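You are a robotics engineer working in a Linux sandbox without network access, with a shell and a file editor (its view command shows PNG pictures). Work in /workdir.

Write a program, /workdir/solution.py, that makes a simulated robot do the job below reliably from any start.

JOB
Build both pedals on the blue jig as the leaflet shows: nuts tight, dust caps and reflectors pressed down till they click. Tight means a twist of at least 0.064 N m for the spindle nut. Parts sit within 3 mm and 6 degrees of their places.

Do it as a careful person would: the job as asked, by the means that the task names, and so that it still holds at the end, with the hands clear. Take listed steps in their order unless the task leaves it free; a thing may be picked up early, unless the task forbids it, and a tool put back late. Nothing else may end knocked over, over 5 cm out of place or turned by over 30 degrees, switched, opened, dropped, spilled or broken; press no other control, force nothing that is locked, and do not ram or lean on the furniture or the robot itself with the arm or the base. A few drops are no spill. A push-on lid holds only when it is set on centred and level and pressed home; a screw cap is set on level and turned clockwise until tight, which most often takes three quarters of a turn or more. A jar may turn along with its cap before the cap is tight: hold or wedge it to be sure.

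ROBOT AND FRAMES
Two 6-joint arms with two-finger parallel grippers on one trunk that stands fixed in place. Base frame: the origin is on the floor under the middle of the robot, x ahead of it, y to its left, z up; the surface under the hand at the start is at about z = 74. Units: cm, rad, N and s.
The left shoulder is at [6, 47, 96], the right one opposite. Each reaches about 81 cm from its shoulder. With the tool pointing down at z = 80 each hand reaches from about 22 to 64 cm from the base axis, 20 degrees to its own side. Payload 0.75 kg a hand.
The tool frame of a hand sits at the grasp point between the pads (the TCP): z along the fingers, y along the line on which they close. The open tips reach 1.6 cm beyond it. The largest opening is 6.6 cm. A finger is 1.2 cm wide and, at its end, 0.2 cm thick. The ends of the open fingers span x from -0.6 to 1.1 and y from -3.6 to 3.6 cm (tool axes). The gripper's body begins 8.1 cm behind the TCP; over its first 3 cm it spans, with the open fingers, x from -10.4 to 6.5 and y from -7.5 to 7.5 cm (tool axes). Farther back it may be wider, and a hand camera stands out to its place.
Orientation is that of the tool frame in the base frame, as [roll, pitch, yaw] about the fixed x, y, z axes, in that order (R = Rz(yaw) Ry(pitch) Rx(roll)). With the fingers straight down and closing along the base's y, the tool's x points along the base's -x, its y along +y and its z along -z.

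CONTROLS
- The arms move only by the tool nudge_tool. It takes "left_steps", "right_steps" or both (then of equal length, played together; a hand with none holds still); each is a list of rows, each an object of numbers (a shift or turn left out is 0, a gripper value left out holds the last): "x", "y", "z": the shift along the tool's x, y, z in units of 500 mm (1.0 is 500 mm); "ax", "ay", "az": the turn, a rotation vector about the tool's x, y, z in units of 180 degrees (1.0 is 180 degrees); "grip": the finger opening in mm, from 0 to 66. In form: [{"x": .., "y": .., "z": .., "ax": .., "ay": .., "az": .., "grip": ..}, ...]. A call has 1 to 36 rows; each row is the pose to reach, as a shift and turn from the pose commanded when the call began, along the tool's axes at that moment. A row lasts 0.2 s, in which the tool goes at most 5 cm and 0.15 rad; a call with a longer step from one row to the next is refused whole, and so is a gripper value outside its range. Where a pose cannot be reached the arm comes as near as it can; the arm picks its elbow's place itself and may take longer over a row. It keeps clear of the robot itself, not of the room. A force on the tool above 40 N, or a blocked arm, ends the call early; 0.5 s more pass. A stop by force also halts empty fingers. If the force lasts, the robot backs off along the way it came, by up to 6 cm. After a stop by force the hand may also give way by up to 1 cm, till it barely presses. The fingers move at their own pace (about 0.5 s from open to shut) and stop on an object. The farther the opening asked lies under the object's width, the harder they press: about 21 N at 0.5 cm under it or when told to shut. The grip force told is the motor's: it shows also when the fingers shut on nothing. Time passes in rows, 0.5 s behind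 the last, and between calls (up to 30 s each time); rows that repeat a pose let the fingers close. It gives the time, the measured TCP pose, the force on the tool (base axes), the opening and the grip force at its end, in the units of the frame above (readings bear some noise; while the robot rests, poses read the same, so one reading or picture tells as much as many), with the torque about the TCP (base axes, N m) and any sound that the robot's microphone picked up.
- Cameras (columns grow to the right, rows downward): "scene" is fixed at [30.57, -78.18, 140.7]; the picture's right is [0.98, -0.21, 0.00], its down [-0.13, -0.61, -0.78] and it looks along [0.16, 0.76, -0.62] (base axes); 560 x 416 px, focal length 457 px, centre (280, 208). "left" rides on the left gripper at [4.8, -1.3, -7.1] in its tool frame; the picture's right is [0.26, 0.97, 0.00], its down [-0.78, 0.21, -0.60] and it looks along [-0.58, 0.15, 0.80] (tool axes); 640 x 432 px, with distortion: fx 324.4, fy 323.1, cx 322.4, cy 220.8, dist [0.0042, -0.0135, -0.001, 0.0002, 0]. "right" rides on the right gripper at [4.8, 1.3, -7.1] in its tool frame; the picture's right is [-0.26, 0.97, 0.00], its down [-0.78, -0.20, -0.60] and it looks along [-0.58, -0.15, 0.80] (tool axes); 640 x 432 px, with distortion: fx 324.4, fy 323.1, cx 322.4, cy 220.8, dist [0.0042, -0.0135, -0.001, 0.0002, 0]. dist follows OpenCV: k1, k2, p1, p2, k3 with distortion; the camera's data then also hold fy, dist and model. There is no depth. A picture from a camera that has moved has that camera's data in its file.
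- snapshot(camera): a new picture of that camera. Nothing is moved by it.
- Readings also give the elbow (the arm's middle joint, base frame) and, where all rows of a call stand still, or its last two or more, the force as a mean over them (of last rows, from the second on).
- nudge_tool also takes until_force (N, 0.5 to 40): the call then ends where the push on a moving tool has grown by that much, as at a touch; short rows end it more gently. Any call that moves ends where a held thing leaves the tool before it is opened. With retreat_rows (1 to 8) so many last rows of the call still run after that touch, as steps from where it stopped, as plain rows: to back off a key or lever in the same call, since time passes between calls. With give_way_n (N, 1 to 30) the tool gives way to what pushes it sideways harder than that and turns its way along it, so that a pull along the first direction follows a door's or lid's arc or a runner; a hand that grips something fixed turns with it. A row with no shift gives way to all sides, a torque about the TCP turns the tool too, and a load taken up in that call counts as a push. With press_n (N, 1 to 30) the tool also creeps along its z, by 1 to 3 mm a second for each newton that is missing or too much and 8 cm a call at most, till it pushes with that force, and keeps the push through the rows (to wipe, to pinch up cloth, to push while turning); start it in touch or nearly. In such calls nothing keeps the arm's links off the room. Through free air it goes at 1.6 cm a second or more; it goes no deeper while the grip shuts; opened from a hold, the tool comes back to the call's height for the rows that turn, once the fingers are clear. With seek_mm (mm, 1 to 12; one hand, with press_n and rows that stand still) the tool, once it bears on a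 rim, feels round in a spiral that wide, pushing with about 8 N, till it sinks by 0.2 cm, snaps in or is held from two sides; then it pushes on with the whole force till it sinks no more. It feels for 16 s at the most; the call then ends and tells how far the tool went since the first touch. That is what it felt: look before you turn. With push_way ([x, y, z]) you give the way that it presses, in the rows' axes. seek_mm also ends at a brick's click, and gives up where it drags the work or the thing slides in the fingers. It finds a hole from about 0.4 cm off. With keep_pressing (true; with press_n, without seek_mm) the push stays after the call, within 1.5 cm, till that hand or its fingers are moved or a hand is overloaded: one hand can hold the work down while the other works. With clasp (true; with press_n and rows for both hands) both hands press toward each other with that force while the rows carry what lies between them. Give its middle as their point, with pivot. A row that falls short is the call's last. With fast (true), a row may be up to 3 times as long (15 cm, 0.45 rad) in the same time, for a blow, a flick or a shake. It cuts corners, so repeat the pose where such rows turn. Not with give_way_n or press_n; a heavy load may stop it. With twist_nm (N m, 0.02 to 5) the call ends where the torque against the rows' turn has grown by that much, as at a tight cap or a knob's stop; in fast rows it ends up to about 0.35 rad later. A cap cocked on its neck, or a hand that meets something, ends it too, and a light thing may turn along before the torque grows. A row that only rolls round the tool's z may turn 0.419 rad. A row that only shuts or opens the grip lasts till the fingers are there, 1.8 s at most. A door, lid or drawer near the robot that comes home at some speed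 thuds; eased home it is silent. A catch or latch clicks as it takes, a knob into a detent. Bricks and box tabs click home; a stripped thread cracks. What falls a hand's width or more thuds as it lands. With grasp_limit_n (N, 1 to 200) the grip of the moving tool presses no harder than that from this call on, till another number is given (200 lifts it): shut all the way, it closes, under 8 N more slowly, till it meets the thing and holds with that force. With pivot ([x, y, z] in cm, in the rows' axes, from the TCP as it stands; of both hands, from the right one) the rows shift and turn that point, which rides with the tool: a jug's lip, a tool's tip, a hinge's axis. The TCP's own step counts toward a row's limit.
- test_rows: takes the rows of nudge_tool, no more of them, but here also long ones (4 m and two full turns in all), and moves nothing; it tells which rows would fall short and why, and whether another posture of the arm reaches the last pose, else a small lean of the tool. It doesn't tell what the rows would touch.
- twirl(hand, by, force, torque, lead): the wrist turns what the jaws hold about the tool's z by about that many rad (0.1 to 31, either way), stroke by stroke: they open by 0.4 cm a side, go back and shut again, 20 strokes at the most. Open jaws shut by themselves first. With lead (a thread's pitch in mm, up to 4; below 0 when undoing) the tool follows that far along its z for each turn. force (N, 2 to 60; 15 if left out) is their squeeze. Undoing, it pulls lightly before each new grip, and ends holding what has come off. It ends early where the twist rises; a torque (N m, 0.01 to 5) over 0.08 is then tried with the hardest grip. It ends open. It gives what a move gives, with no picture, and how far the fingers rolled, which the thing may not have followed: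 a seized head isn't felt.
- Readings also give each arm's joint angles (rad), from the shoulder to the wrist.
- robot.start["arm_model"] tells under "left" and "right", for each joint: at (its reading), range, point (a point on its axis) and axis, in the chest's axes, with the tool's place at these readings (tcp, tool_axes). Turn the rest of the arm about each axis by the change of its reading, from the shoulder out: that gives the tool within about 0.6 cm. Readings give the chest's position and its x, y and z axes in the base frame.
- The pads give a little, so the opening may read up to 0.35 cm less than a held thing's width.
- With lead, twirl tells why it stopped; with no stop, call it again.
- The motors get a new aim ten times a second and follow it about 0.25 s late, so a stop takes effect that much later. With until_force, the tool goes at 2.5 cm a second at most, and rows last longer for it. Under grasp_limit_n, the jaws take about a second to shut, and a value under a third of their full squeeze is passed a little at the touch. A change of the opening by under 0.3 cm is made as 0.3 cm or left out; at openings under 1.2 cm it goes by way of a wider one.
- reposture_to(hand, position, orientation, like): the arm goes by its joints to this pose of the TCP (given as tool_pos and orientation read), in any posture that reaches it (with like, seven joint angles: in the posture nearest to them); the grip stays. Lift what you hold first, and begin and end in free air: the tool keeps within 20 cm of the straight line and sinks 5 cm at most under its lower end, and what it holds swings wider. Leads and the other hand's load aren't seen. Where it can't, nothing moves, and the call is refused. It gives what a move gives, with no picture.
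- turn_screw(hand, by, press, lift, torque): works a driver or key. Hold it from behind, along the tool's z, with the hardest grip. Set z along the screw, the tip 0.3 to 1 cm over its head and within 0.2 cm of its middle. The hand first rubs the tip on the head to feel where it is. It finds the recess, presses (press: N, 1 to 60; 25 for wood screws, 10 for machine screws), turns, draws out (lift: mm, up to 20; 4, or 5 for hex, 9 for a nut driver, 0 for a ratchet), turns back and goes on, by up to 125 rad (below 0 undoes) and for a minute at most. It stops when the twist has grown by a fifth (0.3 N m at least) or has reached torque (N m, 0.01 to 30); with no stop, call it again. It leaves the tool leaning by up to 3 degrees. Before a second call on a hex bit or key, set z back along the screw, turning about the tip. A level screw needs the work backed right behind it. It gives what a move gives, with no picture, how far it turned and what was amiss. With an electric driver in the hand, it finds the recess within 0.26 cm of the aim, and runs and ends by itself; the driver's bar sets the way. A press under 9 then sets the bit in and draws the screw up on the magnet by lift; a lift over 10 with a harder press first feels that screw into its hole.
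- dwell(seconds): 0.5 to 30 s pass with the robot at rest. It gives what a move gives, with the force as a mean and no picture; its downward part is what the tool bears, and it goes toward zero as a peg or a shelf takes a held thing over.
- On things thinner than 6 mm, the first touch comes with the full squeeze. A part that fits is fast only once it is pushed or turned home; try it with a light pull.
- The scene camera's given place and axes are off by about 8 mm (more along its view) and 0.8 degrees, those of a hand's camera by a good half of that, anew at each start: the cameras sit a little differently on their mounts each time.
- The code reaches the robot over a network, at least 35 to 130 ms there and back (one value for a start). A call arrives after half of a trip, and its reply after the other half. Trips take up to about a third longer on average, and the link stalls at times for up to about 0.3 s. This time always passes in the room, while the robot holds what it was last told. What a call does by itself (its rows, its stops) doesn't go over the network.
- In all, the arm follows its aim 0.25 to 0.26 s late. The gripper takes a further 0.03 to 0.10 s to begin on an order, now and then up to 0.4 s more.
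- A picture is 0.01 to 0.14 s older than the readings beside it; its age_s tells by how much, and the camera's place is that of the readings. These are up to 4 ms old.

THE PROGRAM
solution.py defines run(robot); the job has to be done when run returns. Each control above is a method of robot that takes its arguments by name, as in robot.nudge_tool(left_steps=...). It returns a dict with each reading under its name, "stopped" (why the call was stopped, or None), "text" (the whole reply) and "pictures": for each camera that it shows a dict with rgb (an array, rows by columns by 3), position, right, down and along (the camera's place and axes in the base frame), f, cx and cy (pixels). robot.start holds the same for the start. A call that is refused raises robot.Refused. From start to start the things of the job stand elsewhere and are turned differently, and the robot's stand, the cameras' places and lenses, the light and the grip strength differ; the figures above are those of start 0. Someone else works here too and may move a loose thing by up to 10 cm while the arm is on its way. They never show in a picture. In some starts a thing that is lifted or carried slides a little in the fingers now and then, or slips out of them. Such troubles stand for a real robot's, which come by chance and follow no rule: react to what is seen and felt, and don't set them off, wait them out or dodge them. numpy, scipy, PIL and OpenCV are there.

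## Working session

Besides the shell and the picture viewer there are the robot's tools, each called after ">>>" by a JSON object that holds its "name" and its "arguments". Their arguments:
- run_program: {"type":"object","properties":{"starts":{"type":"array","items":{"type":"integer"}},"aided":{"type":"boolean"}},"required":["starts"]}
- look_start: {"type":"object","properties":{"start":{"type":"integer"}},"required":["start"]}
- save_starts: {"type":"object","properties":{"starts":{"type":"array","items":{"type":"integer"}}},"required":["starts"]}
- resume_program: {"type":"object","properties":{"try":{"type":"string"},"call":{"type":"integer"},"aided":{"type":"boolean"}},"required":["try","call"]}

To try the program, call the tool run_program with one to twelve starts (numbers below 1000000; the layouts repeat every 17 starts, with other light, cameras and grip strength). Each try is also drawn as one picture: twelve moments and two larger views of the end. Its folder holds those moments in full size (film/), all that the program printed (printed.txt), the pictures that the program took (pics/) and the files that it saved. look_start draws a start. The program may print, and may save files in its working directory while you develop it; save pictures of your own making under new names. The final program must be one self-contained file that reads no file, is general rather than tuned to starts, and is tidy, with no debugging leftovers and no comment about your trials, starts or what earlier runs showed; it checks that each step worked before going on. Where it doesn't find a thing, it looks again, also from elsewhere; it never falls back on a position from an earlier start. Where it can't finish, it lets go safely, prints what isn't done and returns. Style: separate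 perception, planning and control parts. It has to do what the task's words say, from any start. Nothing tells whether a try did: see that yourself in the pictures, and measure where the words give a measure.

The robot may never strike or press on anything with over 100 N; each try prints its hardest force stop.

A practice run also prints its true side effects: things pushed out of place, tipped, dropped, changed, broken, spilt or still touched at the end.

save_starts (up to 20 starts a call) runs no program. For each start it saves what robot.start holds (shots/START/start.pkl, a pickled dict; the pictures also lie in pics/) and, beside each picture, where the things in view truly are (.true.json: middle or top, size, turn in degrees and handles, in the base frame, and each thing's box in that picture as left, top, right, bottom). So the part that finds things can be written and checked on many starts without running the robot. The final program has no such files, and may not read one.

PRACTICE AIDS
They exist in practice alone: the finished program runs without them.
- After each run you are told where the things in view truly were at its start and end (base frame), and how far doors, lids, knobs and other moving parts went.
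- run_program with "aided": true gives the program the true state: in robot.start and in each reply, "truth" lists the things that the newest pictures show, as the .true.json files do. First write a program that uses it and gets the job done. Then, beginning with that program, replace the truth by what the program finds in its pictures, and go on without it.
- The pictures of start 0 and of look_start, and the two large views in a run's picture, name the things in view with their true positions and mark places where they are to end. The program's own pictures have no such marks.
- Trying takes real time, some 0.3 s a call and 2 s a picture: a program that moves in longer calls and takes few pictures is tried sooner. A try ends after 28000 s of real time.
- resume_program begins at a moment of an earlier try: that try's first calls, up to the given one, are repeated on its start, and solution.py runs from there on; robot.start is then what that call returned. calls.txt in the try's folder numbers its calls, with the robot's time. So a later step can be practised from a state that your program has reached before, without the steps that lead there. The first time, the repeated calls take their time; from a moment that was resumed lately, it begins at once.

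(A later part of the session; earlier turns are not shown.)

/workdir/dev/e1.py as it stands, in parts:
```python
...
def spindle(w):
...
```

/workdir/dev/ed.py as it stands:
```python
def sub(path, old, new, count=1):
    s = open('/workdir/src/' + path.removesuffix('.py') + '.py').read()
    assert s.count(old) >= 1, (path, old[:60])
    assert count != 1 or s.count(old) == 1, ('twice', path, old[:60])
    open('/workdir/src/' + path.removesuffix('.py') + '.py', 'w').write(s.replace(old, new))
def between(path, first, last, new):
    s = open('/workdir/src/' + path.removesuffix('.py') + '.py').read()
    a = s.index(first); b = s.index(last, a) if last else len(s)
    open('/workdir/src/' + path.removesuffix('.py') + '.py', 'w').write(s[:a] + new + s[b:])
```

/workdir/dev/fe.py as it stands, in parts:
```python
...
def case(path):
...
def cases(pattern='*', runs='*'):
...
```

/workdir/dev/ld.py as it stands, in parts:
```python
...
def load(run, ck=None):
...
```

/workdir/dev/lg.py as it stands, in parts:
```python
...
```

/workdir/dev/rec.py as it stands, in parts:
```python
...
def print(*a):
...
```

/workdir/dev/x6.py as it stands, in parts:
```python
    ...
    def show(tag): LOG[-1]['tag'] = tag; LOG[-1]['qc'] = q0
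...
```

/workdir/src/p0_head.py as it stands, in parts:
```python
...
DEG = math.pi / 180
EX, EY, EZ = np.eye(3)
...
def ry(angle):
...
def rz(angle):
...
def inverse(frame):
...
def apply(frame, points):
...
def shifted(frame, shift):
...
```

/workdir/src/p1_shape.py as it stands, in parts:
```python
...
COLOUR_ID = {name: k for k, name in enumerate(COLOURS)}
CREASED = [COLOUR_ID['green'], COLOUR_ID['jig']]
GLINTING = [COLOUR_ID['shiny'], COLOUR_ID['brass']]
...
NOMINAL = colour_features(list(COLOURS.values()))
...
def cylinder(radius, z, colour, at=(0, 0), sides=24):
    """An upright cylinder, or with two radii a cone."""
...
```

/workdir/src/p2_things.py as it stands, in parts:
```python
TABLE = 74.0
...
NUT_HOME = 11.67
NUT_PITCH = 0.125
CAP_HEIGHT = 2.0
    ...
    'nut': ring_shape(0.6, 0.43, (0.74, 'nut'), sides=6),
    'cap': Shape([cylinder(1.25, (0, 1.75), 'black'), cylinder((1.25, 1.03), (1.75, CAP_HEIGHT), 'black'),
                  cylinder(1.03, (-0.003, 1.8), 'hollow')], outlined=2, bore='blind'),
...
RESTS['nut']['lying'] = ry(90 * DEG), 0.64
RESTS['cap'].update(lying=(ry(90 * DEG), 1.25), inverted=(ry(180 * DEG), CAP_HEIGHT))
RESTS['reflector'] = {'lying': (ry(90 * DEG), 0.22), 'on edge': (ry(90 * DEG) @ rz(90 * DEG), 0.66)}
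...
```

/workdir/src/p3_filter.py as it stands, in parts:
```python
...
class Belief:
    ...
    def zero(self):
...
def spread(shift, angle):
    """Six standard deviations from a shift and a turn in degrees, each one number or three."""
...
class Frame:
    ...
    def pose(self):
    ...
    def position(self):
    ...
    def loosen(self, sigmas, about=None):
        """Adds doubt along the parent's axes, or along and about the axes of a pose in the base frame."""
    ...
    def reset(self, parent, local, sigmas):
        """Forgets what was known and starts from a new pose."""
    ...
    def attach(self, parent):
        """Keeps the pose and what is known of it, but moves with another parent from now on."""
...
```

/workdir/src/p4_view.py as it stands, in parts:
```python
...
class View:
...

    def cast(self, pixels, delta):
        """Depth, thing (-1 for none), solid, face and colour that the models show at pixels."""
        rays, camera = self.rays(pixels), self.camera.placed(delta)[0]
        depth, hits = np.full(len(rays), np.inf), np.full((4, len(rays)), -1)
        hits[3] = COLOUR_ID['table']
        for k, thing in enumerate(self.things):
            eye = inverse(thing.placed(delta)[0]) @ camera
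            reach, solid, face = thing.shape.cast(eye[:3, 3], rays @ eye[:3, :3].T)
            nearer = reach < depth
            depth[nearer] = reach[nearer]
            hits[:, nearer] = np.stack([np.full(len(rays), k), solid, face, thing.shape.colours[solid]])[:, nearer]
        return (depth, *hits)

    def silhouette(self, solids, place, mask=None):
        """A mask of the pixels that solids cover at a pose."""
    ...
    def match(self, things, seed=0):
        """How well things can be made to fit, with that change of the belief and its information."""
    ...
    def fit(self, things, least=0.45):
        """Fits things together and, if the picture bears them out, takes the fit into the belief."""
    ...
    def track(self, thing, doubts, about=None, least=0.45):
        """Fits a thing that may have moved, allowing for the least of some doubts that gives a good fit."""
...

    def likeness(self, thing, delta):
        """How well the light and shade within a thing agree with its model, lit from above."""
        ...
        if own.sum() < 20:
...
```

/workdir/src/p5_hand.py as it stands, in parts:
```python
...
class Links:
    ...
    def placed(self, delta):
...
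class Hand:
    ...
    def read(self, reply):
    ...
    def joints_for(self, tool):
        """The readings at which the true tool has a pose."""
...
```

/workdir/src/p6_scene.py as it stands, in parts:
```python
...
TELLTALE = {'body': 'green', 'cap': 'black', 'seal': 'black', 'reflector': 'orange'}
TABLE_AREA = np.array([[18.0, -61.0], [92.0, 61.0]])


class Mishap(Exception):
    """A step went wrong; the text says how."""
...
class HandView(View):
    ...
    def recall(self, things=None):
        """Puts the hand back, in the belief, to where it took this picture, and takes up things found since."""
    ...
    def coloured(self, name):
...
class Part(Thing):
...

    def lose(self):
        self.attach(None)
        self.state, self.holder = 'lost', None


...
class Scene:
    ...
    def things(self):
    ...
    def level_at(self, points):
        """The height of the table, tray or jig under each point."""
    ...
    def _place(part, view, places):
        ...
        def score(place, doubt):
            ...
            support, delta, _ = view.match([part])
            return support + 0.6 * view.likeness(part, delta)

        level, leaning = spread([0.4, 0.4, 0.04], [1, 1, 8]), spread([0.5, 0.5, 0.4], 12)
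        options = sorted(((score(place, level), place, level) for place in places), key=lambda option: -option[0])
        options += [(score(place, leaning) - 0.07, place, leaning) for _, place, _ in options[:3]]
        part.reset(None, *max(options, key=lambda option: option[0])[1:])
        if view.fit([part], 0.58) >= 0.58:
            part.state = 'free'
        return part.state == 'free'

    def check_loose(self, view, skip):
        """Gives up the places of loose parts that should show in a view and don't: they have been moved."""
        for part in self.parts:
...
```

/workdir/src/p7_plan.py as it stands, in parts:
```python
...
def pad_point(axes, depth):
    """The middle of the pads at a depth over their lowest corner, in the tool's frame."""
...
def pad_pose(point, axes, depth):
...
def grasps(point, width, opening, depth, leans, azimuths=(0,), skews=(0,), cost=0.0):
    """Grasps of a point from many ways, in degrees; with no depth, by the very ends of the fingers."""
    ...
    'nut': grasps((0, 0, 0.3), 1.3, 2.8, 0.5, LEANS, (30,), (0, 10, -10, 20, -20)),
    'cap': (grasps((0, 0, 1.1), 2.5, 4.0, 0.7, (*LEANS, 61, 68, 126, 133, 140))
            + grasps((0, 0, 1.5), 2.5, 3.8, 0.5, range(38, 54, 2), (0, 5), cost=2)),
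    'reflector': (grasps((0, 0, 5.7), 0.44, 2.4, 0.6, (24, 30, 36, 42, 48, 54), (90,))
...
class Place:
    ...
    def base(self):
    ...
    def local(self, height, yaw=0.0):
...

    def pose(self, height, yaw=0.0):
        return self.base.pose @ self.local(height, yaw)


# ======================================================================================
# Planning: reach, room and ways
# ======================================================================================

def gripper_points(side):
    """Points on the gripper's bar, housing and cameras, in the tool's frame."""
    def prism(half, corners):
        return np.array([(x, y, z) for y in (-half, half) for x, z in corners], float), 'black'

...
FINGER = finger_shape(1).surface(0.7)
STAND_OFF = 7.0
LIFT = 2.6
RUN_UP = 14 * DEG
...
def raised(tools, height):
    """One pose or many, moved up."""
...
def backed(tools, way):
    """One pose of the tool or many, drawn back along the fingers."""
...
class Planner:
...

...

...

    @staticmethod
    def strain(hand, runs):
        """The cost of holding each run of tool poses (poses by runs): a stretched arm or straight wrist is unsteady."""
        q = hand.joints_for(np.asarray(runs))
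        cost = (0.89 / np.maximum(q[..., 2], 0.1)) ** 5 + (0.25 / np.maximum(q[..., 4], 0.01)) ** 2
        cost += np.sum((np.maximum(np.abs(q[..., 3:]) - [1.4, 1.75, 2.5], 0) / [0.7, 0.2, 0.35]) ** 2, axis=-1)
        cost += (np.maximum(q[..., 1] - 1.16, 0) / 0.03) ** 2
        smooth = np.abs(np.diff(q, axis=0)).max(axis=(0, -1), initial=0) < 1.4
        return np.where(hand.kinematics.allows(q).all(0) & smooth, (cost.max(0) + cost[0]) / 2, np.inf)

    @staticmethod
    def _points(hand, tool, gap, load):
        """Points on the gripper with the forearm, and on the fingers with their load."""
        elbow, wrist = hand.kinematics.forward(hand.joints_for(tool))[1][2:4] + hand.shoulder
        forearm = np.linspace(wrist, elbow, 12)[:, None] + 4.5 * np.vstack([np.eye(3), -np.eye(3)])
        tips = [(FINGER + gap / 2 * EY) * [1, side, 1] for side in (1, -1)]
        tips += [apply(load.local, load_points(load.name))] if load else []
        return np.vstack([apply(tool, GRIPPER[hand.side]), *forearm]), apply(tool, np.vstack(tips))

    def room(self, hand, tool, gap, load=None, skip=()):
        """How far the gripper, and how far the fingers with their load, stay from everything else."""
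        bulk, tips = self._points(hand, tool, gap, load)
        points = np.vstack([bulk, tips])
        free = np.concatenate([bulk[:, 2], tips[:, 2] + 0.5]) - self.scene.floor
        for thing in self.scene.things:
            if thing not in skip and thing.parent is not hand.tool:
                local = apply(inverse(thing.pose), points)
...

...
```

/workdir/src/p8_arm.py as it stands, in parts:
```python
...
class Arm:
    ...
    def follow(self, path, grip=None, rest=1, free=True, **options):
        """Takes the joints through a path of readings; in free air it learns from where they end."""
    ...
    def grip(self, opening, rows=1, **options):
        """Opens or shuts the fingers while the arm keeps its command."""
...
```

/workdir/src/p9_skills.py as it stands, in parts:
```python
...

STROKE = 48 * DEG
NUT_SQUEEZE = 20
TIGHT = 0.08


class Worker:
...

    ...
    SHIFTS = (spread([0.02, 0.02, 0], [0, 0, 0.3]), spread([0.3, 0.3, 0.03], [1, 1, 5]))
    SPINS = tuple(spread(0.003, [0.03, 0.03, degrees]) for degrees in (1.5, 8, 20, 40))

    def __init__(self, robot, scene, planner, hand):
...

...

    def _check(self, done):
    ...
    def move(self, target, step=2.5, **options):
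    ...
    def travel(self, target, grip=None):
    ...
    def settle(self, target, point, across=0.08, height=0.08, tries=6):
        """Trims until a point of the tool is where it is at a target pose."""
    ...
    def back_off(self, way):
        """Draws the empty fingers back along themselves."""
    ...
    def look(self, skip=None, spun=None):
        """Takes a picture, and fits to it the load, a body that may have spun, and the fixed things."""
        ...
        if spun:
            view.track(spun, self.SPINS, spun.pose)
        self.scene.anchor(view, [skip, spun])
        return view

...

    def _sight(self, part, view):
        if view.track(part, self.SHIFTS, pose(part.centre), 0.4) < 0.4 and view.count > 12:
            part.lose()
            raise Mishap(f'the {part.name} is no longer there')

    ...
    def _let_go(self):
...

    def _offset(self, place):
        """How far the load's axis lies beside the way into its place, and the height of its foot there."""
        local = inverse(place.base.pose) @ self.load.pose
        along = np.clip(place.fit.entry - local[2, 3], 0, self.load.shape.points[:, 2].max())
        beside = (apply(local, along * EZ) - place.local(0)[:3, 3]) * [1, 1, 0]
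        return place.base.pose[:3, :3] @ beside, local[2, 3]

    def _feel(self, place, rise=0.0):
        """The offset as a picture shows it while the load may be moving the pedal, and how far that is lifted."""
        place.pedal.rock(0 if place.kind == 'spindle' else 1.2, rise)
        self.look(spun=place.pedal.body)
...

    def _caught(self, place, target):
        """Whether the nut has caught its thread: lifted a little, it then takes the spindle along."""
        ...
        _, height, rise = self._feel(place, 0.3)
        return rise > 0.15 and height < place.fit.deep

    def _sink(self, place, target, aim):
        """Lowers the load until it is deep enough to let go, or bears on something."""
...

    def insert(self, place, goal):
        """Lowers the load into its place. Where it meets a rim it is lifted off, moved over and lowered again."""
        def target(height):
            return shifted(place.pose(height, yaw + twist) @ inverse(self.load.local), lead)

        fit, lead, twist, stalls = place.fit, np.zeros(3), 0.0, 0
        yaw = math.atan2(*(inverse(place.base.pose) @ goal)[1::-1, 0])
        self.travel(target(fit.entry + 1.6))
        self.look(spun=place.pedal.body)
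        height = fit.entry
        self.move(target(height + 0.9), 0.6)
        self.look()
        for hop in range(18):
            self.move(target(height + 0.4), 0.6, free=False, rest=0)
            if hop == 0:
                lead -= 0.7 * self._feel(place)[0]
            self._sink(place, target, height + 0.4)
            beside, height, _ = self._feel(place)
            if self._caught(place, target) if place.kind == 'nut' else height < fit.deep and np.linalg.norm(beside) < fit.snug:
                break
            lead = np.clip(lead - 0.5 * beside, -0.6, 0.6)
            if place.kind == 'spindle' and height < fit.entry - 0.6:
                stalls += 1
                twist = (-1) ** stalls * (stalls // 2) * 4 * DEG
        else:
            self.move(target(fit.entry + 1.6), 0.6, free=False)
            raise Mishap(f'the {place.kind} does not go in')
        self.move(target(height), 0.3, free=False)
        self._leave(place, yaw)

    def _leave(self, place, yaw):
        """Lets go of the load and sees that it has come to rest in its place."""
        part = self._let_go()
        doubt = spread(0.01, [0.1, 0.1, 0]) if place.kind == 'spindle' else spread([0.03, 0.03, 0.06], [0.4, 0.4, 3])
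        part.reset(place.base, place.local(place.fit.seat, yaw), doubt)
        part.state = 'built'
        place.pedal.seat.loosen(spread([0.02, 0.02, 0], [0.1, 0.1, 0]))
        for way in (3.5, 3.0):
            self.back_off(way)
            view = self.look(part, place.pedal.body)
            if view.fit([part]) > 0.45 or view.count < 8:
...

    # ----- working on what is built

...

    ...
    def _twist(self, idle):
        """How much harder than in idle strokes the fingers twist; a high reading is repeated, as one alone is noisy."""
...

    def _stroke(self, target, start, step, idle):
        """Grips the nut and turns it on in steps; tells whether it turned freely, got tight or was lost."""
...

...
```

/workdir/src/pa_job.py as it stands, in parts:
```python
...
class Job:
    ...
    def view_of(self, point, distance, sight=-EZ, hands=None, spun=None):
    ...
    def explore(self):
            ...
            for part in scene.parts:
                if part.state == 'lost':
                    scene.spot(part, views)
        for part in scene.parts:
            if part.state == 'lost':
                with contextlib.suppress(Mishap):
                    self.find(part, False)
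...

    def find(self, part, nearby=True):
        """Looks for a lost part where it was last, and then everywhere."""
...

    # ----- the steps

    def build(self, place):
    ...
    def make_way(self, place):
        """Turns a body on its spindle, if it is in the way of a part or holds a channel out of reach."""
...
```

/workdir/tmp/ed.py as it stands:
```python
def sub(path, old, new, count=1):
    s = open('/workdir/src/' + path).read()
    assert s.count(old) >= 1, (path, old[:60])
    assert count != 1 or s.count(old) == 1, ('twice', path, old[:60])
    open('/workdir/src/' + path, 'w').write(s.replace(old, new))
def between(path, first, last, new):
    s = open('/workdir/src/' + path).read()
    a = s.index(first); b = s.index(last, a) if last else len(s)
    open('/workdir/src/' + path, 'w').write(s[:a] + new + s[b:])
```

```bash
cd /workdir/dev; python - <<'EOF'
from ed import *
sub('p1_shape', "CREASED = [COLOUR_ID['green'], COLOUR_ID['jig']]", "CREASED = [COLOUR_ID['green'], COLOUR_ID['jig'], COLOUR_ID['black']]")
sub('p2_things', "cylinder(1.25, (0, 1.75), 'black'), cylinder((1.25, 1.03), (1.75, CAP_HEIGHT), 'black')", "cylinder(1.29, (0, 1.62), 'black'), cylinder((1.29, 1.09), (1.62, CAP_HEIGHT), 'black')")
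sub('p2_things', "lying=(ry(90 * DEG), 1.25)", "lying=(ry(90 * DEG), 1.29)")
sub('p7_plan', "grasps((0, 0, 1.1), 2.5, 4.0", "grasps((0, 0, 1.1), 2.58, 4.0")
sub('p7_plan', "grasps((0, 0, 1.5), 2.5, 3.8", "grasps((0, 0, 1.5), 2.58, 3.8")
EOF
cat > f4.py <<'EOF'
"""f4.py PATTERNS every: old against new support, shift of the result, and support with the part put elsewhere"""
exec(open('/workdir/dev/fe.py').read())
for pat in sys.argv[1].split(','):
    G = collections.defaultdict(list); rng = np.random.default_rng(0)
    for p in cases(pat)[::int(sys.argv[2])]:
        rec = pickle.load(open(p, 'rb'))
        if rec['method'] == 'spot' or rec['count'] < 13: continue
        rec, job, view, part, a, kw = case(p); r = getattr(view, rec['method'])(*a[1:], **kw)
        d = np.linalg.norm(part.centre - apply(rec['after'], part.shape.middle)) * 10; neg = np.nan
        if rec['state'] == 'free':
            rec, job, view, part, a, kw = case(p); ang = rng.uniform(0, 6.3)
            part.local = shifted(part.local, 3.2 * rz(ang) @ EX); neg = getattr(view, rec['method'])(*a[1:], **kw)
            if view.count < 13: neg = np.nan
        G[rec['state']].append((rec['result'], r, d, neg))
    for k, v in G.items():
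        v = np.array(v); print('%-12s %-5s n=%3d old' % (pat, k, len(v)), np.percentile(v[:, 0], [0, 10, 50]), 'new', np.percentile(v[:, 1], [0, 10, 50]), 'mm', np.percentile(v[:, 2], [50, 90, 100]), 'neg', np.nanpercentile(v[:, 3], [50, 90, 100]) if k == 'free' else '', flush=True)
EOF
export OMP_NUM_THREADS=1; python f4.py nut,cap,seal,reflector 1 > ../tmp/o1 2>&1 & python f4.py spindle,innerbearing,outerbearing,washer,body 3 > ../tmp/o2 2>&1; wait; cat ../tmp/o1 ../tmp/o2
```

```text
nut          free  n= 66 old [0.14 0.24 0.58] new [0.63 0.65 0.71] mm [0.1  0.2  0.32] neg [0.01 0.12 0.62]
nut          held  n= 74 old [0.51 0.62 0.72] new [0.52 0.62 0.74] mm [0.01 0.09 0.58] neg 
nut          built n=  7 old [0.74 0.76 0.83] new [0.74 0.77 0.82] mm [0.01 0.01 0.02] neg 
cap          free  n= 48 old [0.33 0.55 0.84] new [0.74 0.81 0.92] mm [0.1  0.31 1.34] neg [0.01 0.15 0.24]
cap          held  n= 49 old [0.17 0.27 0.69] new [0.45 0.55 0.89] mm [0.35 0.97 2.17] neg 
cap          built n=  7 old [0.15 0.18 0.84] new [0.33 0.34 0.86] mm [0.11 0.24 0.26] neg 
seal         free  n= 48 old [0.83 0.89 0.93] new [0.83 0.87 0.93] mm [0.02 0.05 0.09] neg [0.03 0.2  0.32]
seal         held  n= 61 old [0.46 0.58 0.69] new [0.69 0.74 0.8 ] mm [0.07 0.62 1.54] neg 
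seal         built n= 12 old [0.86 0.87 0.9 ] new [0.84 0.85 0.88] mm [0.13 0.17 0.17] neg 
reflector    free  n= 32 old [0.76 0.79 0.87] new [0.76 0.8  0.87] mm [0.08 0.29 0.72] neg [0.11 0.45 0.54]
reflector    held  n= 48 old [0.42 0.54 0.77] new [0.53 0.7  0.85] mm [0.08 0.65 3.05] neg 
reflector    built n=  8 old [0.53 0.59 0.65] new [0.62 0.63 0.69] mm [0.09 0.17 0.19] neg 
spindle      free  n= 18 old [0.46 0.65 0.76] new [0.46 0.71 0.77] mm [0.01 0.51 3.97] neg [0.25 0.51 0.56]
spindle      held  n= 36 old [0.59 0.63 0.74] new [0.59 0.63 0.74] mm [0.   0.24 6.06] neg 
spindle      built n=  3 old [0.69 0.7  0.72] new [0.71 0.72 0.74] mm [0.12 1.1  1.35] neg 
innerbearing free  n= 17 old [0.63 0.66 0.71] new [0.65 0.67 0.73] mm [0.04 0.09 0.18] neg [0.02 0.19 0.3 ]
innerbearing held  n= 19 old [0.66 0.66 0.74] new [0.69 0.79 0.86] mm [0.03 0.04 0.06] neg 
innerbearing built n=  5 old [0.84 0.86 0.9 ] new [0.89 0.91 0.94] mm [0.01 0.01 0.02] neg 
outerbearing free  n= 16 old [0.85 0.87 0.9 ] new [0.88 0.89 0.92] mm [0.01 0.03 0.03] neg [0.01 0.18 0.5 ]
outerbearing held  n= 28 old [0.87 0.88 0.93] new [0.89 0.9  0.93] mm [0.01 0.01 0.02] neg 
outerbearing built n=  3 old [0.95 0.95 0.96] new [0.92 0.93 0.96] mm [0.   0.01 0.01] neg 
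washer       free  n= 18 old [0.84 0.85 0.87] new [0.84 0.85 0.87] mm [0. 0. 0.] neg [0.12 0.24 0.5 ]
washer       held  n= 26 old [0.72 0.78 0.83] new [0.72 0.78 0.83] mm [0. 0. 0.] neg 
washer       built n=  2 old [0.72 0.73 0.75] new [0.72 0.73 0.75] mm [0. 0. 0.] neg 
body         free  n= 19 old [0.59 0.62 0.72] new [0.57 0.64 0.74] mm [0.03 0.1  0.76] neg [0.11 0.32 0.38]
body         held  n= 25 old [0.56 0.57 0.67] new [0.56 0.59 0.67] mm [0.04 0.1  0.71] neg 
body         built n=153 old [0.01 0.58 0.72] new [0.03 0.66 0.78] mm [0.01 0.1  0.69] neg 
```

```bash
cd /workdir; cat > dev/sl.py <<'EOF'
"""sl.py RUN: in-hand jumps before the first touch, and moved loose things"""
import sys, glob, re, numpy as np
from scipy.spatial.transform import Rotation as R
for d in sorted(glob.glob(f'/workdir/runs/{sys.argv[1]}*')):
    last, free, out, seen = None, True, [], {}
    for l in open(d + '/log.txt'):
        m = re.match(r'#(\d+) +(.*)', l)
        if not m: continue
        t = m[2]
        if t.startswith('PICK'): last, free = None, True
        if t.startswith('sunk'): free = False
        k = re.match(r'track (.*?) ([\d.]+)/\d+ \(array\(\[(.*?)\]\), array\(\[(.*?)\]', t)
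        if k and free:
            p, r = np.array(k[3].split(','), float), R.from_rotvec(np.array(k[4].split(','), float), degrees=True)
            if float(k[2]) < .45: out.append('#%s %s weak %s' % (m[1], k[1], k[2]))
            elif last:
                dp, dr = np.linalg.norm(p - last[0]), np.degrees(np.arccos(min(1, r.apply([0, 0, 1]) @ last[1].apply([0, 0, 1]))))
                if dp > .25 or dr > 4: out.append('#%s %s %.1fmm %.0fdeg' % (m[1], k[1], dp * 10, dr))
            last = p, r
    print(d.split('/')[-1], '; '.join(out))
EOF
python dev/sl.py 040; grep -h "spot True" runs/040_start*/log.txt | awk '{print}' | grep -v "nut\|spindle" | sed 's/ tilt.*//' | awk '{$1="";$2="";$3="";print}' | uniq | tr '\n' ';' | cut -c1-2500
```

```text
040_start0 
040_start1 #123 spindle 2.5mm 1deg; #690 nut 1.2mm 16deg
040_start3 #1022 cap weak 0.28; #1024 cap weak 0.26; #1026 cap weak 0.26
040_start5 
040_start7 #197 spindle 3.0mm 3deg; #490 body 5.3mm 1deg
040_start9 #1107 cap 2.3mm 9deg; #1109 cap weak 0.32; #1111 cap weak 0.30
   body free [55.5 38.2 79.8];   cap free [ 54.2 -42. 75. ];   body free [43.6 -5.1 78.4];   cap free [45.3 44.2 75. ];   body free [55.6 38.2 79.8];   body free [43.6 -5. 78.4];   body free [39. 30.3 78.4];   cap free [64.1 3.1 75. ];   body free [38.6 -9.4 78.4];   cap free [45.4 5.6 75. ];   cap free [64.1 3.1 75. ];   cap free [34.1 -0.4 75.3];   body free [38.8 30.4 78.4];   body free [38.6 -9.5 78.4];   cap free [45.4 5.7 74.9];   cap free [34.2 -0.3 75.2];   body free [63.2 1.6 78.4];   cap free [40.8 -6.3 75. ];   body free [ 46.1 -48.5 78.4];   cap free [38.3 36.6 75. ];   body free [63.2 1.7 78.3];   body free [ 46.1 -48.6 78.4];   cap free [38.4 36.5 75. ];   cap free [40.8 -6.3 75. ];   cap free [40.9 -6.4 75. ];   cap free [40.8 -6.4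 75. ];   body free [67.2 38.6 79.8];   cap free [40.6 27.4 75. ];   body free [ 38.6 -42.8 75.2];   cap free [ 59.3 -27.6 75. ];   body free [67.7 38.4 79.8];   body free [ 38.6 -42.9 75.1];   body free [ 55. -40.8 78.4];   cap free [40.9 16. 75. ];   body free [50.8 46.1 78.4];   cap free [61.4 4.7 74.9];   cap free [61.3 4.7 75. ];   cap free [34. -0.2 75.3];   body free [50.8 46.2 78.4];   body free [ 54.8 -40.7 78.4];   body free [63.1 -8.4 78.4];   cap free [42.1 2.2 75. ];   body free [70.7 23.6 78.4];   cap free [50.1 11.4 75.4];   body free [70.8 23.8 78.4];   body free [63.1 -8.4 78.4];   cap free [50.1 11.4 75.3];   cap free [50.1 11.5 75.3];   cap free [50.2 11.4 75.3];   cap free [42.1 2.2 75. ];   cap free [49.8 -0.2 75. ];
```

```bash
cd /workdir; for s in 0 1 3 5 7 9; do echo $s $(ls -lt --time-style=+%H:%M runs/040_start$s/ck | awk 'NR==2{a=$6} END{print $6, a}'); done; python dev/lg.py 040_start7 197 222 | cut -c1-120; python dev/vs.py 040_start7 4 0.52 150 152 154 156 175 191 197 200
```

```text
0 04:21 04:46
1 04:21 05:22
3 04:21 05:05
5 04:21 04:36
7 04:21 04:39
9 04:21 04:58
197  feel [-5.02 0.65] h 2.14 up 0.00 F [-3.4 4.2 1.6]
200  feel [2.18 0.73] h 0.60 up 0.00 F [-8.9 7.8 7.7]
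203  feel [3.42 -1.85] h 0.97 up 0.00 F [-8.8 8.4 10.6]
207  feel [1.93 1.18] h 0.63 up 0.00 F [-3.3 2.7 4.9]
210  feel [1.62 0.66] h 0.56 up 0.00 F [0.5 1.3 4.9]
213  feel [1.93 0.43] h 0.62 up 0.00 F [-3.9 4.5 5.8]
217  feel [0.33 0.3 ] h 0.18 up 0.00 F [-0.7 1.4 1.3]
219   grip 2.12 gap 2.07 N 0.1 Fz 1.0 tz -0.12
221 == BUILD the right pedal's spindle t=323 cpu=81
221 plan 1.4 right final pt [0. 0. 4.2] skew 0 way 0 az 9 lean 42 at [65.7 -14.7 80.2] -> az 9 lean 42 at [53.8 -6.1 80.
```

View /workdir/tmp/a.png

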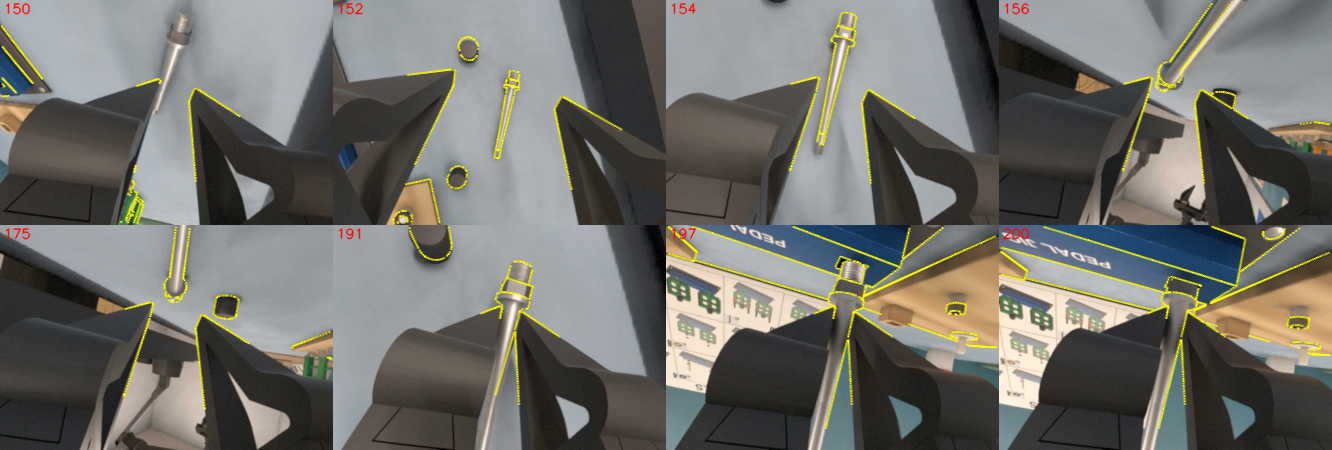

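```bash
cd /workdir/dev; python - <<'EOF'
from ed import *
sub('p4_view', '''    def cast(self, pixels, delta):
        """Depth, thing (-1 for none), solid, face and colour that the models show at pixels."""''',
'''    def cast(self, pixels, delta, without=None):
        """Depth, thing (-1 for none), solid, face and colour that the models show at pixels."""''')
sub('p4_view', "            nearer = reach < depth\n", "            nearer = (reach < depth) & (thing is not without)\n")
between('p4_view', "    def likeness(self, thing, delta):", None, '''    def _inner_pixels(self, thing, place):
        pixels = np.argwhere(cv2.erode(self.silhouette(thing.shape.solids, place), np.ones((3, 3), np.uint8)))
        return pixels[::len(pixels) // 600 + 1]

    def likeness(self, thing, delta):
        """How well the light and shade within a thing agree with its model, lit from above."""
        place = self.camera.pose @ inverse(self.camera.placed(delta)[0]) @ thing.placed(delta)[0]
        pixels = self._inner_pixels(thing, place)
        _, owner, solid, face, colour = self.cast(pixels[:, ::-1].astype(float), delta)
        own = owner == self.things.index(thing)
        if own.sum() < 20:
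            return 0.0
        upward = np.array([thing.shape.planes[s][f, :3] for s, f in zip(solid[own], face[own])]) @ place[2, :3]
        errors = self.features[(*pixels[own].T, 0)] - NOMINAL[colour[own], 0] - 0.17 * upward
        return math.exp(-np.mean(np.abs(errors - np.median(errors))) / 0.07)

    def presence(self, thing):
        """The share of a thing's pixels whose colour is more like its own than like that of what lies behind it.
        It is about a half where the colours don't tell."""
        pixels, weights = self._inner_pixels(thing, thing.pose), np.array([0.2, 1, 1])
        front, behind = (self.cast(pixels[:, ::-1].astype(float), self.belief.zero(), without)[4] for without in (None, thing))
        seen, telling = self.features[(*pixels.T,)], np.square(NOMINAL[front] - NOMINAL[behind]) @ weights > 0.2 ** 2
        nearer = np.square(seen - NOMINAL[front]) @ weights < np.square(seen - NOMINAL[behind]) @ weights
        return (np.sum(nearer & telling) + 8) / (np.sum(telling) + 16)


''')
EOF
cat > f5.py <<'EOF'
exec(open('/workdir/dev/fe.py').read())
G = collections.defaultdict(list); rng = np.random.default_rng(0)
for p in cases('*'):
    rec = pickle.load(open(p, 'rb'))
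    if rec['method'] == 'spot' or rec['count'] < 13 or rec['caller'] not in ('_leave', '_sight'): continue
    if rec['caller'] == '_sight' and rng.random() > .3: continue
    rec, job, view, part, a, kw = case(p); r = getattr(view, rec['method'])(*a[1:], **kw)
    G[part.name, rec['caller'], '+'].append((r, view.presence(part)))
    if rec['caller'] == '_leave':
        mine = [pl for pl in job.places if pl.part is part][0]
        nxt = [pl for pl in job.places[job.places.index(mine) + 1:] if pl.pedal is mine.pedal][:1]
        for pl in nxt:
            pl.part.reset(pl.base, pl.local(pl.fit.seat, math.pi / 2 * (pl.kind == 'body')), spread([0.03, 0.03, 0.06], [0.4, 0.4, 3])); r = view.fit([pl.part])
            if view.count > 8: G[pl.kind, '_leave', '-'].append((r, view.presence(pl.part)))
    else:
        rec, job, view, part, a, kw = case(p); part.local = shifted(part.local, 3.2 * rz(rng.uniform(0, 6.3)) @ EX); r = getattr(view, rec['method'])(*a[1:], **kw)
        if view.count > 12: G[part.name, '_sight', '-'].append((r, view.presence(part)))
for k, v in sorted(G.items()):
    v = np.array(v); q = [0, 20, 50] if k[2] == '+' else [50, 80, 100]
    print('%-14s %-7s %s n=%2d' % (*k, len(v)), 'edges', np.percentile(v[:, 0], q), 'colour', np.percentile(v[:, 1], q), 'product', np.percentile(v[:, 0] * v[:, 1], q))
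EOF
OMP_NUM_THREADS=1 python f5.py
```

```text
body           _leave  + n=12 edges [0.63 0.71 0.75] colour [0.92 0.94 0.96] product [0.6  0.68 0.72]
body           _leave  - n=12 edges [0.08 0.1  0.1 ] colour [0.03 0.04 0.11] product [0.   0.   0.01]
body           _sight  + n= 7 edges [0.57 0.64 0.68] colour [0.89 0.93 0.94] product [0.53 0.61 0.63]
body           _sight  - n= 7 edges [0.14 0.17 0.34] colour [0.21 0.33 0.82] product [0.03 0.04 0.28]
cap            _leave  + n= 7 edges [0.33 0.45 0.86] colour [0.85 0.93 0.98] product [0.32 0.42 0.81]
cap            _leave  - n= 7 edges [0.12 0.21 0.24] colour [0.22 0.3  0.34] product [0.02 0.06 0.08]
cap            _sight  + n= 5 edges [0.82 0.83 0.91] colour [0.97 0.98 0.99] product [0.81 0.81 0.89]
cap            _sight  - n= 5 edges [0.01 0.1  0.19] colour [0.02 0.62 0.63] product [0.   0.06 0.12]
inner bearing  _leave  + n=12 edges [0.89 0.91 0.93] colour [0.33 0.4  0.49] product [0.29 0.37 0.45]
inner bearing  _leave  - n=12 edges [0.21 0.26 0.31] colour [0.11 0.13 0.16] product [0.02 0.03 0.04]
inner bearing  _sight  + n=14 edges [0.65 0.7  0.72] colour [0.72 0.76 0.8 ] product [0.51 0.54 0.56]
inner bearing  _sight  - n=12 edges [0.02 0.09 0.13] colour [0.02 0.02 0.04] product [0. 0. 0.]
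nut            _leave  + n= 7 edges [0.74 0.79 0.82] colour [0.97 0.97 0.97] product [0.72 0.76 0.8 ]
nut            _leave  - n=11 edges [0.34 0.36 0.37] colour [0.19 0.29 0.49] product [0.06 0.1  0.16]
nut            _sight  + n=22 edges [0.63 0.7  0.73] colour [0.91 0.94 0.95] product [0.58 0.66 0.69]
nut            _sight  - n=22 edges [0.01 0.11 0.33] colour [0.02 0.03 0.17] product [0.   0.   0.01]
outer bearing  _leave  + n=11 edges [0.92 0.96 0.96] colour [0.94 0.96 0.97] product [0.87 0.92 0.93]
outer bearing  _leave  - n=10 edges [0.06 0.1  0.14] colour [0.11 0.2  0.3 ] product [0.01 0.01 0.03]
outer bearing  _sight  + n=11 edges [0.89 0.92 0.93] colour [0.6  0.67 0.75] product [0.57 0.61 0.69]
outer bearing  _sight  - n=10 edges [0.01 0.01 0.04] colour [0.02 0.03 0.07] product [0. 0. 0.]
reflector      _leave  + n= 8 edges [0.62 0.63 0.69] colour [0.82 0.84 0.85] product [0.51 0.53 0.58]
reflector      _leave  - n=10 edges [0.21 0.28 0.44] colour [0.18 0.23 0.28] product [0.03 0.06 0.12]
reflector      _sight  + n= 8 edges [0.8  0.82 0.84] colour [0.79 0.84 0.88] product [0.65 0.69 0.76]
reflector      _sight  - n= 8 edges [0.27 0.46 0.53] colour [0.03 0.51 0.54] product [0.01 0.25 0.27]
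seal           _leave  + n=12 edges [0.84 0.87 0.88] colour [0.97 0.98 0.98] product [0.83 0.85 0.86]
seal           _leave  - n=12 edges [0.73 0.83 0.84] colour [0.23 0.47 0.58] product [0.19 0.37 0.45]
seal           _sight  + n=21 edges [0.89 0.91 0.93] colour [0.92 0.96 0.97] product [0.85 0.87 0.9 ]
seal           _sight  - n=21 edges [0.06 0.17 0.45] colour [0.02 0.03 0.46] product [0.   0.01 0.21]
spindle        _leave  + n=12 edges [0.71 0.74 0.79] colour [0.87 0.93 0.94] product [0.64 0.69 0.74]
spindle        _sight  + n=12 edges [0.43 0.7  0.77] colour [0.49 0.5  0.56] product [0.21 0.35 0.43]
spindle        _sight  - n=12 edges [0.29 0.41 0.64] colour [0.13 0.46 0.9 ] product [0.02 0.18 0.5 ]
washer         _leave  + n=11 edges [0.62 0.69 0.78] colour [0.62 0.84 0.88] product [0.49 0.6  0.67]
washer         _leave  - n=11 edges [0.69 0.74 0.81] colour [0.02 0.03 0.03] product [0.02 0.02 0.02]
washer         _sight  + n=12 edges [0.83 0.85 0.87] colour [0.02 0.02 0.11] product [0.02 0.02 0.09]
washer         _sight  - n= 9 edges [0.07 0.11 0.21] colour [0.02 0.02 0.03] product [0. 0. 0.]
```

```bash
cd /workdir/dev; python - <<'EOF'
from ed import *
# ---- scene
sub('p6_scene', '''        level, leaning = spread([0.4, 0.4, 0.04], [1, 1, 8]), spread([0.5, 0.5, 0.4], 12)
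        options = sorted(((score(place, level), place, level) for place in places), key=lambda option: -option[0])
        options += [(score(place, leaning) - 0.07, place, leaning) for _, place, _ in options[:3]]
        part.reset(None, *max(options, key=lambda option: option[0])[1:])
        if view.fit([part], 0.58) >= 0.58:
            part.state = 'free'
        return part.state == 'free'
''', '''        level, leaning = spread([0.4, 0.4, 0.04], [1, 1, 8]), spread([0.5, 0.5, 0.4], 12)
        options = sorted(((score(place, level), place, level) for place in places), key=lambda option: -option[0])
        options += [(score(place, leaning) - 0.08, place, leaning) for _, place, _ in options[:3]
                    if self.level_at(apply(place, 1.2 * part.shape.points)).max() > TABLE]
        best, place, doubt = max(options, key=lambda option: option[0])
        part.reset(None, place, doubt)
        if best > 0 and view.fit([part], 0.55) >= 0.55:
            part.state = 'free'
        return part.state == 'free'
''')
sub('p6_scene', '''    @staticmethod
    def _place(part, view, places):''', '''    def _place(self, part, view, places):''')
sub('p6_scene', '''            return support + 0.6 * view.likeness(part, delta)
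''', '''            sunk = apply(part.placed(delta)[0], part.shape.points)[:, 2].min() < TABLE - 0.35
            return 0 if sunk or view.count < 14 else support + 0.6 * view.likeness(part, delta)
''')
sub('p6_scene', '''    def check_loose(self, view, skip):''', '''    @staticmethod
    def confirms(view, part):
        """Whether a view shows a part where it is thought to be, by its edges and its colours.
        The collar under a seal has the same edges and mirrors dark things, so a seal has to show more clearly."""
        return view.fit([part]) * view.presence(part) > (0.6 if part.name == 'seal' else 0.22)

    def follow_spin(self, view, body):
        """Fits a body that may have turned on its spindle. If it has turned far, the green in the view tells how far."""
        def overlap(by):
            covered = (view.silhouette(body.shape.solids, body.pose @ pose(axes=rz(by))) > 0) & clear
            return 2 * np.sum(covered & view.coloured('green')) - np.sum(covered)

        if view.track(body, SPINS, body.pose, 0.55) < 0.55:
            before, clear = body.local, view.free.copy()
            for other in self.things:
                if other.name == 'body' and other is not body:
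                    clear &= view.silhouette(other.shape.solids, other.pose) == 0
            body.local = before @ pose(axes=rz(max(np.arange(-90, 90, 5) * DEG, key=overlap)))
            if view.track(body, SPINS[1:], body.pose, 0.55) < 0.55:
                body.local = before

    def check_loose(self, view, skip):''')
sub('p6_scene', "TABLE_AREA = np.array([[18.0, -61.0], [92.0, 61.0]])\n", "TABLE_AREA = np.array([[18.0, -61.0], [92.0, 61.0]])\nSPINS = tuple(spread(0.003, [0.03, 0.03, degrees]) for degrees in (1.5, 6, 14))\n")
sub('p6_scene', '''    def lose(self):
        self.attach(None)
''', '''    def lose(self):
        self.attach(None)
''')
# ---- planner
sub('p7_plan', "        free = np.concatenate([bulk[:, 2], tips[:, 2] + 0.5]) - self.scene.floor\n",
 "        free = np.concatenate([bulk[:, 2], tips[:, 2] + 0.5]) - self.scene.floor\n        free = np.minimum(free, np.maximum(points[:, 0] - STAND_FRONT, points[:, 2] - STAND_TOP))\n")
sub('p7_plan', "STAND_OFF = 7.0\n", "STAND_FRONT, STAND_TOP = 18.0, 85.0\nSTAND_OFF = 7.0\n")
sub('p7_plan', '''    def pose(self, height, yaw=0.0):
        return self.base.pose @ self.local(height, yaw)
''', '''    def pose(self, height, yaw=0.0):
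        return self.base.pose @ self.local(height, yaw)

    def yaw_of(self, part_pose):
        return math.atan2(*(inverse(self.base.pose) @ part_pose)[1::-1, 0])

    def take(self, yaw):
        """From now on the part is expected at rest in this place."""
        doubt = spread(0.01, [0.1, 0.1, 0]) if self.kind == 'spindle' else spread([0.03, 0.03, 0.06], [0.4, 0.4, 3])
        self.part.reset(self.base, self.local(self.fit.seat, yaw), doubt)
        self.part.state = 'built'
''')
# ---- worker
sub('p9_skills', "    SPINS = tuple(spread(0.003, [0.03, 0.03, degrees]) for degrees in (1.5, 8, 20, 40))\n", "")
sub('p9_skills', "            view.track(spun, self.SPINS, spun.pose)\n", "            self.scene.follow_spin(view, spun)\n")
sub('p9_skills', '''    def _sight(self, part, view):
        if view.track(part, self.SHIFTS, pose(part.centre), 0.4) < 0.4 and view.count > 12:''', '''    def _sight(self, part, view):
        """Fits a part that is about to be taken; it is gone if neither its edges nor its colours show."""
        support = view.track(part, self.SHIFTS, pose(part.centre), 0.4)
        if support < 0.4 and view.count > 12 and (support < 0.15 or view.presence(part) < 0.85):''')
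between('p9_skills', "    def _offset(self, place):", "    def _feel(", '''    def _offset(self, place):
        """How far the load lies beside the way into its place, and the height of its foot there. What counts is
        the point that meets the rim or, once the place guides the load, the point that the fingers hold."""
        local = inverse(place.base.pose) @ self.load.pose
        depth = place.fit.entry - local[2, 3]
        along = self.load.grasp.point[2] if depth > GUIDED else max(depth, 0)
        beside = (apply(local, along * EZ) - place.local(0)[:3, 3]) * [1, 1, 0]
        return place.base.pose[:3, :3] @ beside, local[2, 3]

''')
sub('p9_skills', "        return rise > 0.15 and height < place.fit.deep\n", "        return rise > max(0.2, height - place.fit.entry + 0.25)\n")
between('p9_skills', "    def insert(self, place, goal):", "    # ----- working on what is built", '''    def insert(self, place, goal):
        """Lowers the load into its place. Where it meets a rim it is lifted off, moved over and lowered again.
        The tool keeps the load upright until that is guided; from then on the load may pivot in the pads."""
        def target(height):
            upright, held = place.pose(height, yaw + twist), self.load.grasp.point
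            axes = (upright @ inverse(self.load.local if hold is None else hold))[:3, :3]
            return pose(apply(upright, held) + lead - axes @ apply(self.load.local, held), axes)

        fit, yaw, hold, lead, twist, stalls = place.fit, place.yaw_of(goal), None, np.zeros(3), 0.0, 0
        self.travel(target(fit.entry + 1.6))
        self.look(spun=place.pedal.body)
        height = fit.entry
        self.move(target(height + 0.9), 0.6)
        self.look()
        for hop in range(18):
            self.move(target(height + 0.4), 0.6, free=False, rest=0)
            if hop == 0:
                lead -= 0.7 * self._feel(place)[0]
            before = self.load.local if hold is None else hold
            self._sink(place, target, height + 0.4)
            beside, height, _ = self._feel(place)
            inside = height < fit.deep and np.linalg.norm(beside) < fit.snug * (1 + hop / 8)
            if self._caught(place, target) if place.kind == 'nut' and not (inside and hop > 8) else inside:
                break
            lead = np.clip(lead - 0.5 * beside, -0.6, 0.6)
            hold = before if height < fit.entry - GUIDED else None
            if place.kind == 'spindle' and hold is not None and np.linalg.norm(beside) < 0.15:
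                stalls += 1
                twist = (-1) ** stalls * (stalls // 2) * 5 * DEG
        else:
            self.move(target(fit.entry + 1.6), 0.6, free=False)
            raise Mishap(f'the {place.kind} does not go in')
        hold = before
        self.move(target(height), 0.3, free=False)
        self._leave(place, yaw)

    def _leave(self, place, yaw):
        """Lets go of the load and sees that it has come to rest in its place."""
        part = self._let_go()
        place.take(yaw)
        place.pedal.seat.loosen(spread([0.02, 0.02, 0], [0.1, 0.1, 0]))
        for way in (3.5, 3.0):
            self.back_off(way)
            if self.scene.confirms(self.look(part, place.pedal.body), part):
                return
        part.lose()
        raise Mishap(f'the {part.name} is not in its place')

''')
sub('p9_skills', "STROKE = 48 * DEG\n", "GUIDED = 0.5\nSTROKE = 48 * DEG\n")
between('p9_skills', "    def _stroke(self", None, '''    def _stroke(self, target, step, idle):
        """Grips the nut and turns it on in steps; tells whether it got tight."""
        self.arm.grip(0, grasp_limit_n=NUT_SQUEEZE)
        turned, twist = 0.0, self._twist(idle)
        while turned < STROKE or twist > TIGHT / 2 and turned < STROKE + 12 * DEG:
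            if self.hand.gap < NUT_GAPS[0]:
                return False
            ahead = turned + 6 * DEG if twist > TIGHT / 2 else min(turned + step, STROKE)
            angles = np.linspace(turned, ahead, 2 + int((ahead - turned) / (8.1 * DEG)))[1:]
            self._check(self.arm.follow([self.hand.joints_for(raised(target(angle), -0.15)) for angle in angles], free=False, rest=0))
            if twist > TIGHT:
                return True
            turned, twist = ahead, self._twist(idle)
        idle.append(self.hand.torque[2])
        return twist > TIGHT

    def tighten(self, nut, pedal, axes):
        """Runs the nut down in strokes until the fingers twist it hard enough. They grip lower after
        sliding off its top, and higher while their gap is that of the washer under it."""
        def target(turned):
            middle = max(nut.local[2, 3] + 0.3, NUT_HOME + 0.5) + lift
            return pad_pose(apply(pedal.sway.pose, middle * EZ), rz(-turned) @ axes, 0.4)

        idle, lift, wide = [], 0.0, 0
        self.travel(backed(target(0), 4), 2.3)
        self.look(spun=pedal.body)
        self.move(backed(target(0), 1.5), 1.2)
        for stroke in range(70):
            if stroke % 4 == 0:
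                nut.loosen(spread([0, 0, 0.03], [0, 0, 15]))
                self.look(spun=pedal.body)
            self.move(target(0), 2.9)
            self.settle(target(0), pad_point(axes, 0.4), 0.15, 0.1, 4)
            near = nut.local[2, 3] < NUT_HOME + 0.14
            try:
                tight, gap = self._stroke(target, STROKE / 4 if near else STROKE, idle), self.hand.gap
            finally:
                self.arm.grip(2.3)
            if tight:
                return
            wide = wide + 1 if gap > NUT_GAPS[1] else 0
            lift = np.clip(lift + 0.05 * (wide > 3) - 0.08 * (gap < NUT_GAPS[0]), -0.3, 0.2)
            if gap > NUT_GAPS[0]:
                closing = (inverse(pedal.sway.pose) @ self.hand.tool.pose)[:2, 1]
                nut.local = pose(max(nut.local[2, 3] - NUT_PITCH / 6, NUT_HOME) * EZ, rz(math.atan2(*closing[::-1])))
        raise Mishap('the nut does not get tight')


''')
sub('p9_skills', "NUT_SQUEEZE = 20\n", "NUT_SQUEEZE = 20\nNUT_GAPS = (1.05, 1.37)\n")
# ---- job
sub('pa_job', '''            if part.state == 'lost':
                self.find(part, part.position.any())
            self.make_way(place)''', '''            if part.state == 'lost':
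                if self.sits(place):
                    return
                self.find(part, part.position.any())
            self.make_way(place)''')
sub('pa_job', '''    # ----- the steps
''', '''    def sits(self, place):
        """Looks whether a part that was lost over its place has got into it."""
        part, last, seat = place.part, place.part.pose, place.pose(place.fit.seat)
        if np.linalg.norm((part.centre - seat[:3, 3])[:2]) < 3:
            for across in (-0.4, 0.4):
                sight = np.array([1.8 if place.fit.lean > 0 else 0.4, across, -1])
                with contextlib.suppress(Mishap):
                    view = self.view_of(apply(seat, part.shape.middle), 11 + part.shape.radius, sight, spun=place.pedal.body)
                    place.take(place.yaw_of(last))
                    if self.scene.confirms(view.recall(self.scene.things), part):
                        return True
                    part.reset(None, last, spread(0, 0))
                    part.lose()
        return False

    # ----- the steps
''')
EOF
sed -i "s/hook(Worker, '_stroke', after=.*/hook(Worker, '_stroke', after=lambda r, w, t, step, idle: say(' stroke', 'tight' if r else 'free' if w.hand.gap > 1.05 else 'lost', 'from %.0f' % (step \/ DEG), 'n', len(idle)))/" rec.py; sed -n '/def attach/,/^class\|^$/p' ../src/p3_filter.py; tail -45 ../src/p3_filter.py
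```

```text
    def attach(self, parent):
        """Keeps the pose and what is known of it, but moves with another parent from now on."""
        zero, cov = self.belief.zero(), self.belief.cov
        own, jacobian = self.placed(zero)
        above, carried = parent.placed(zero) if parent else (np.eye(4), 0)
        change = np.eye(len(zero))
        change[self.rows] = np.linalg.solve(twist_about(own[:3, 3], above[:3, :3]), jacobian - carried)
        self.belief.cov = change @ cov @ change.T
        self.parent, self.local = parent, inverse(above) @ own


    def seen_from(self, other):
        """The pose in another frame, and its shift and turn there per row of the belief."""
        (own, jacobian), (above, carried) = self.placed(self.belief.zero()), other.placed(self.belief.zero())
        return inverse(above) @ own, np.linalg.solve(twist_about(own[:3, 3], above[:3, :3]), jacobian - carried)

    def doubt(self, other):
        """The standard deviations of the pose in another frame."""
        rows = self.seen_from(other)[1]
        return np.sqrt(np.maximum(np.sum(rows @ self.belief.cov * rows, axis=1), 0))

    def loosen(self, sigmas, about=None):
        """Adds doubt along the parent's axes, or along and about the axes of a pose in the base frame."""
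        change = np.eye(6)
        if about is not None:
            about = inverse(self.parent.pose) @ about if self.parent else about
            change = twist_about(about[:3, 3] - self.local[:3, 3], about[:3, :3])
        self.belief.cov[self.rows, self.rows] += change @ np.diag(np.square(sigmas)) @ change.T

    def reset(self, parent, local, sigmas):
        """Forgets what was known and starts from a new pose."""
        self.parent, self.local = parent, local
        self.belief.cov[self.rows] = 0
        self.belief.cov[:, self.rows] = 0
        self.loosen(sigmas)

    def attach(self, parent):
        """Keeps the pose and what is known of it, but moves with another parent from now on."""
        zero, cov = self.belief.zero(), self.belief.cov
        own, jacobian = self.placed(zero)
        above, carried = parent.placed(zero) if parent else (np.eye(4), 0)
        change = np.eye(len(zero))
        change[self.rows] = np.linalg.solve(twist_about(own[:3, 3], above[:3, :3]), jacobian - carried)
        self.belief.cov = change @ cov @ change.T
        self.parent, self.local = parent, inverse(above) @ own


class Thing(Frame):
    """A frame with a shape that the cameras can see."""

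    def __init__(self, belief, name, shape, parent, local, sigmas):
        super().__init__(belief, parent, local, sigmas)
        self.name, self.shape = name, shape
```

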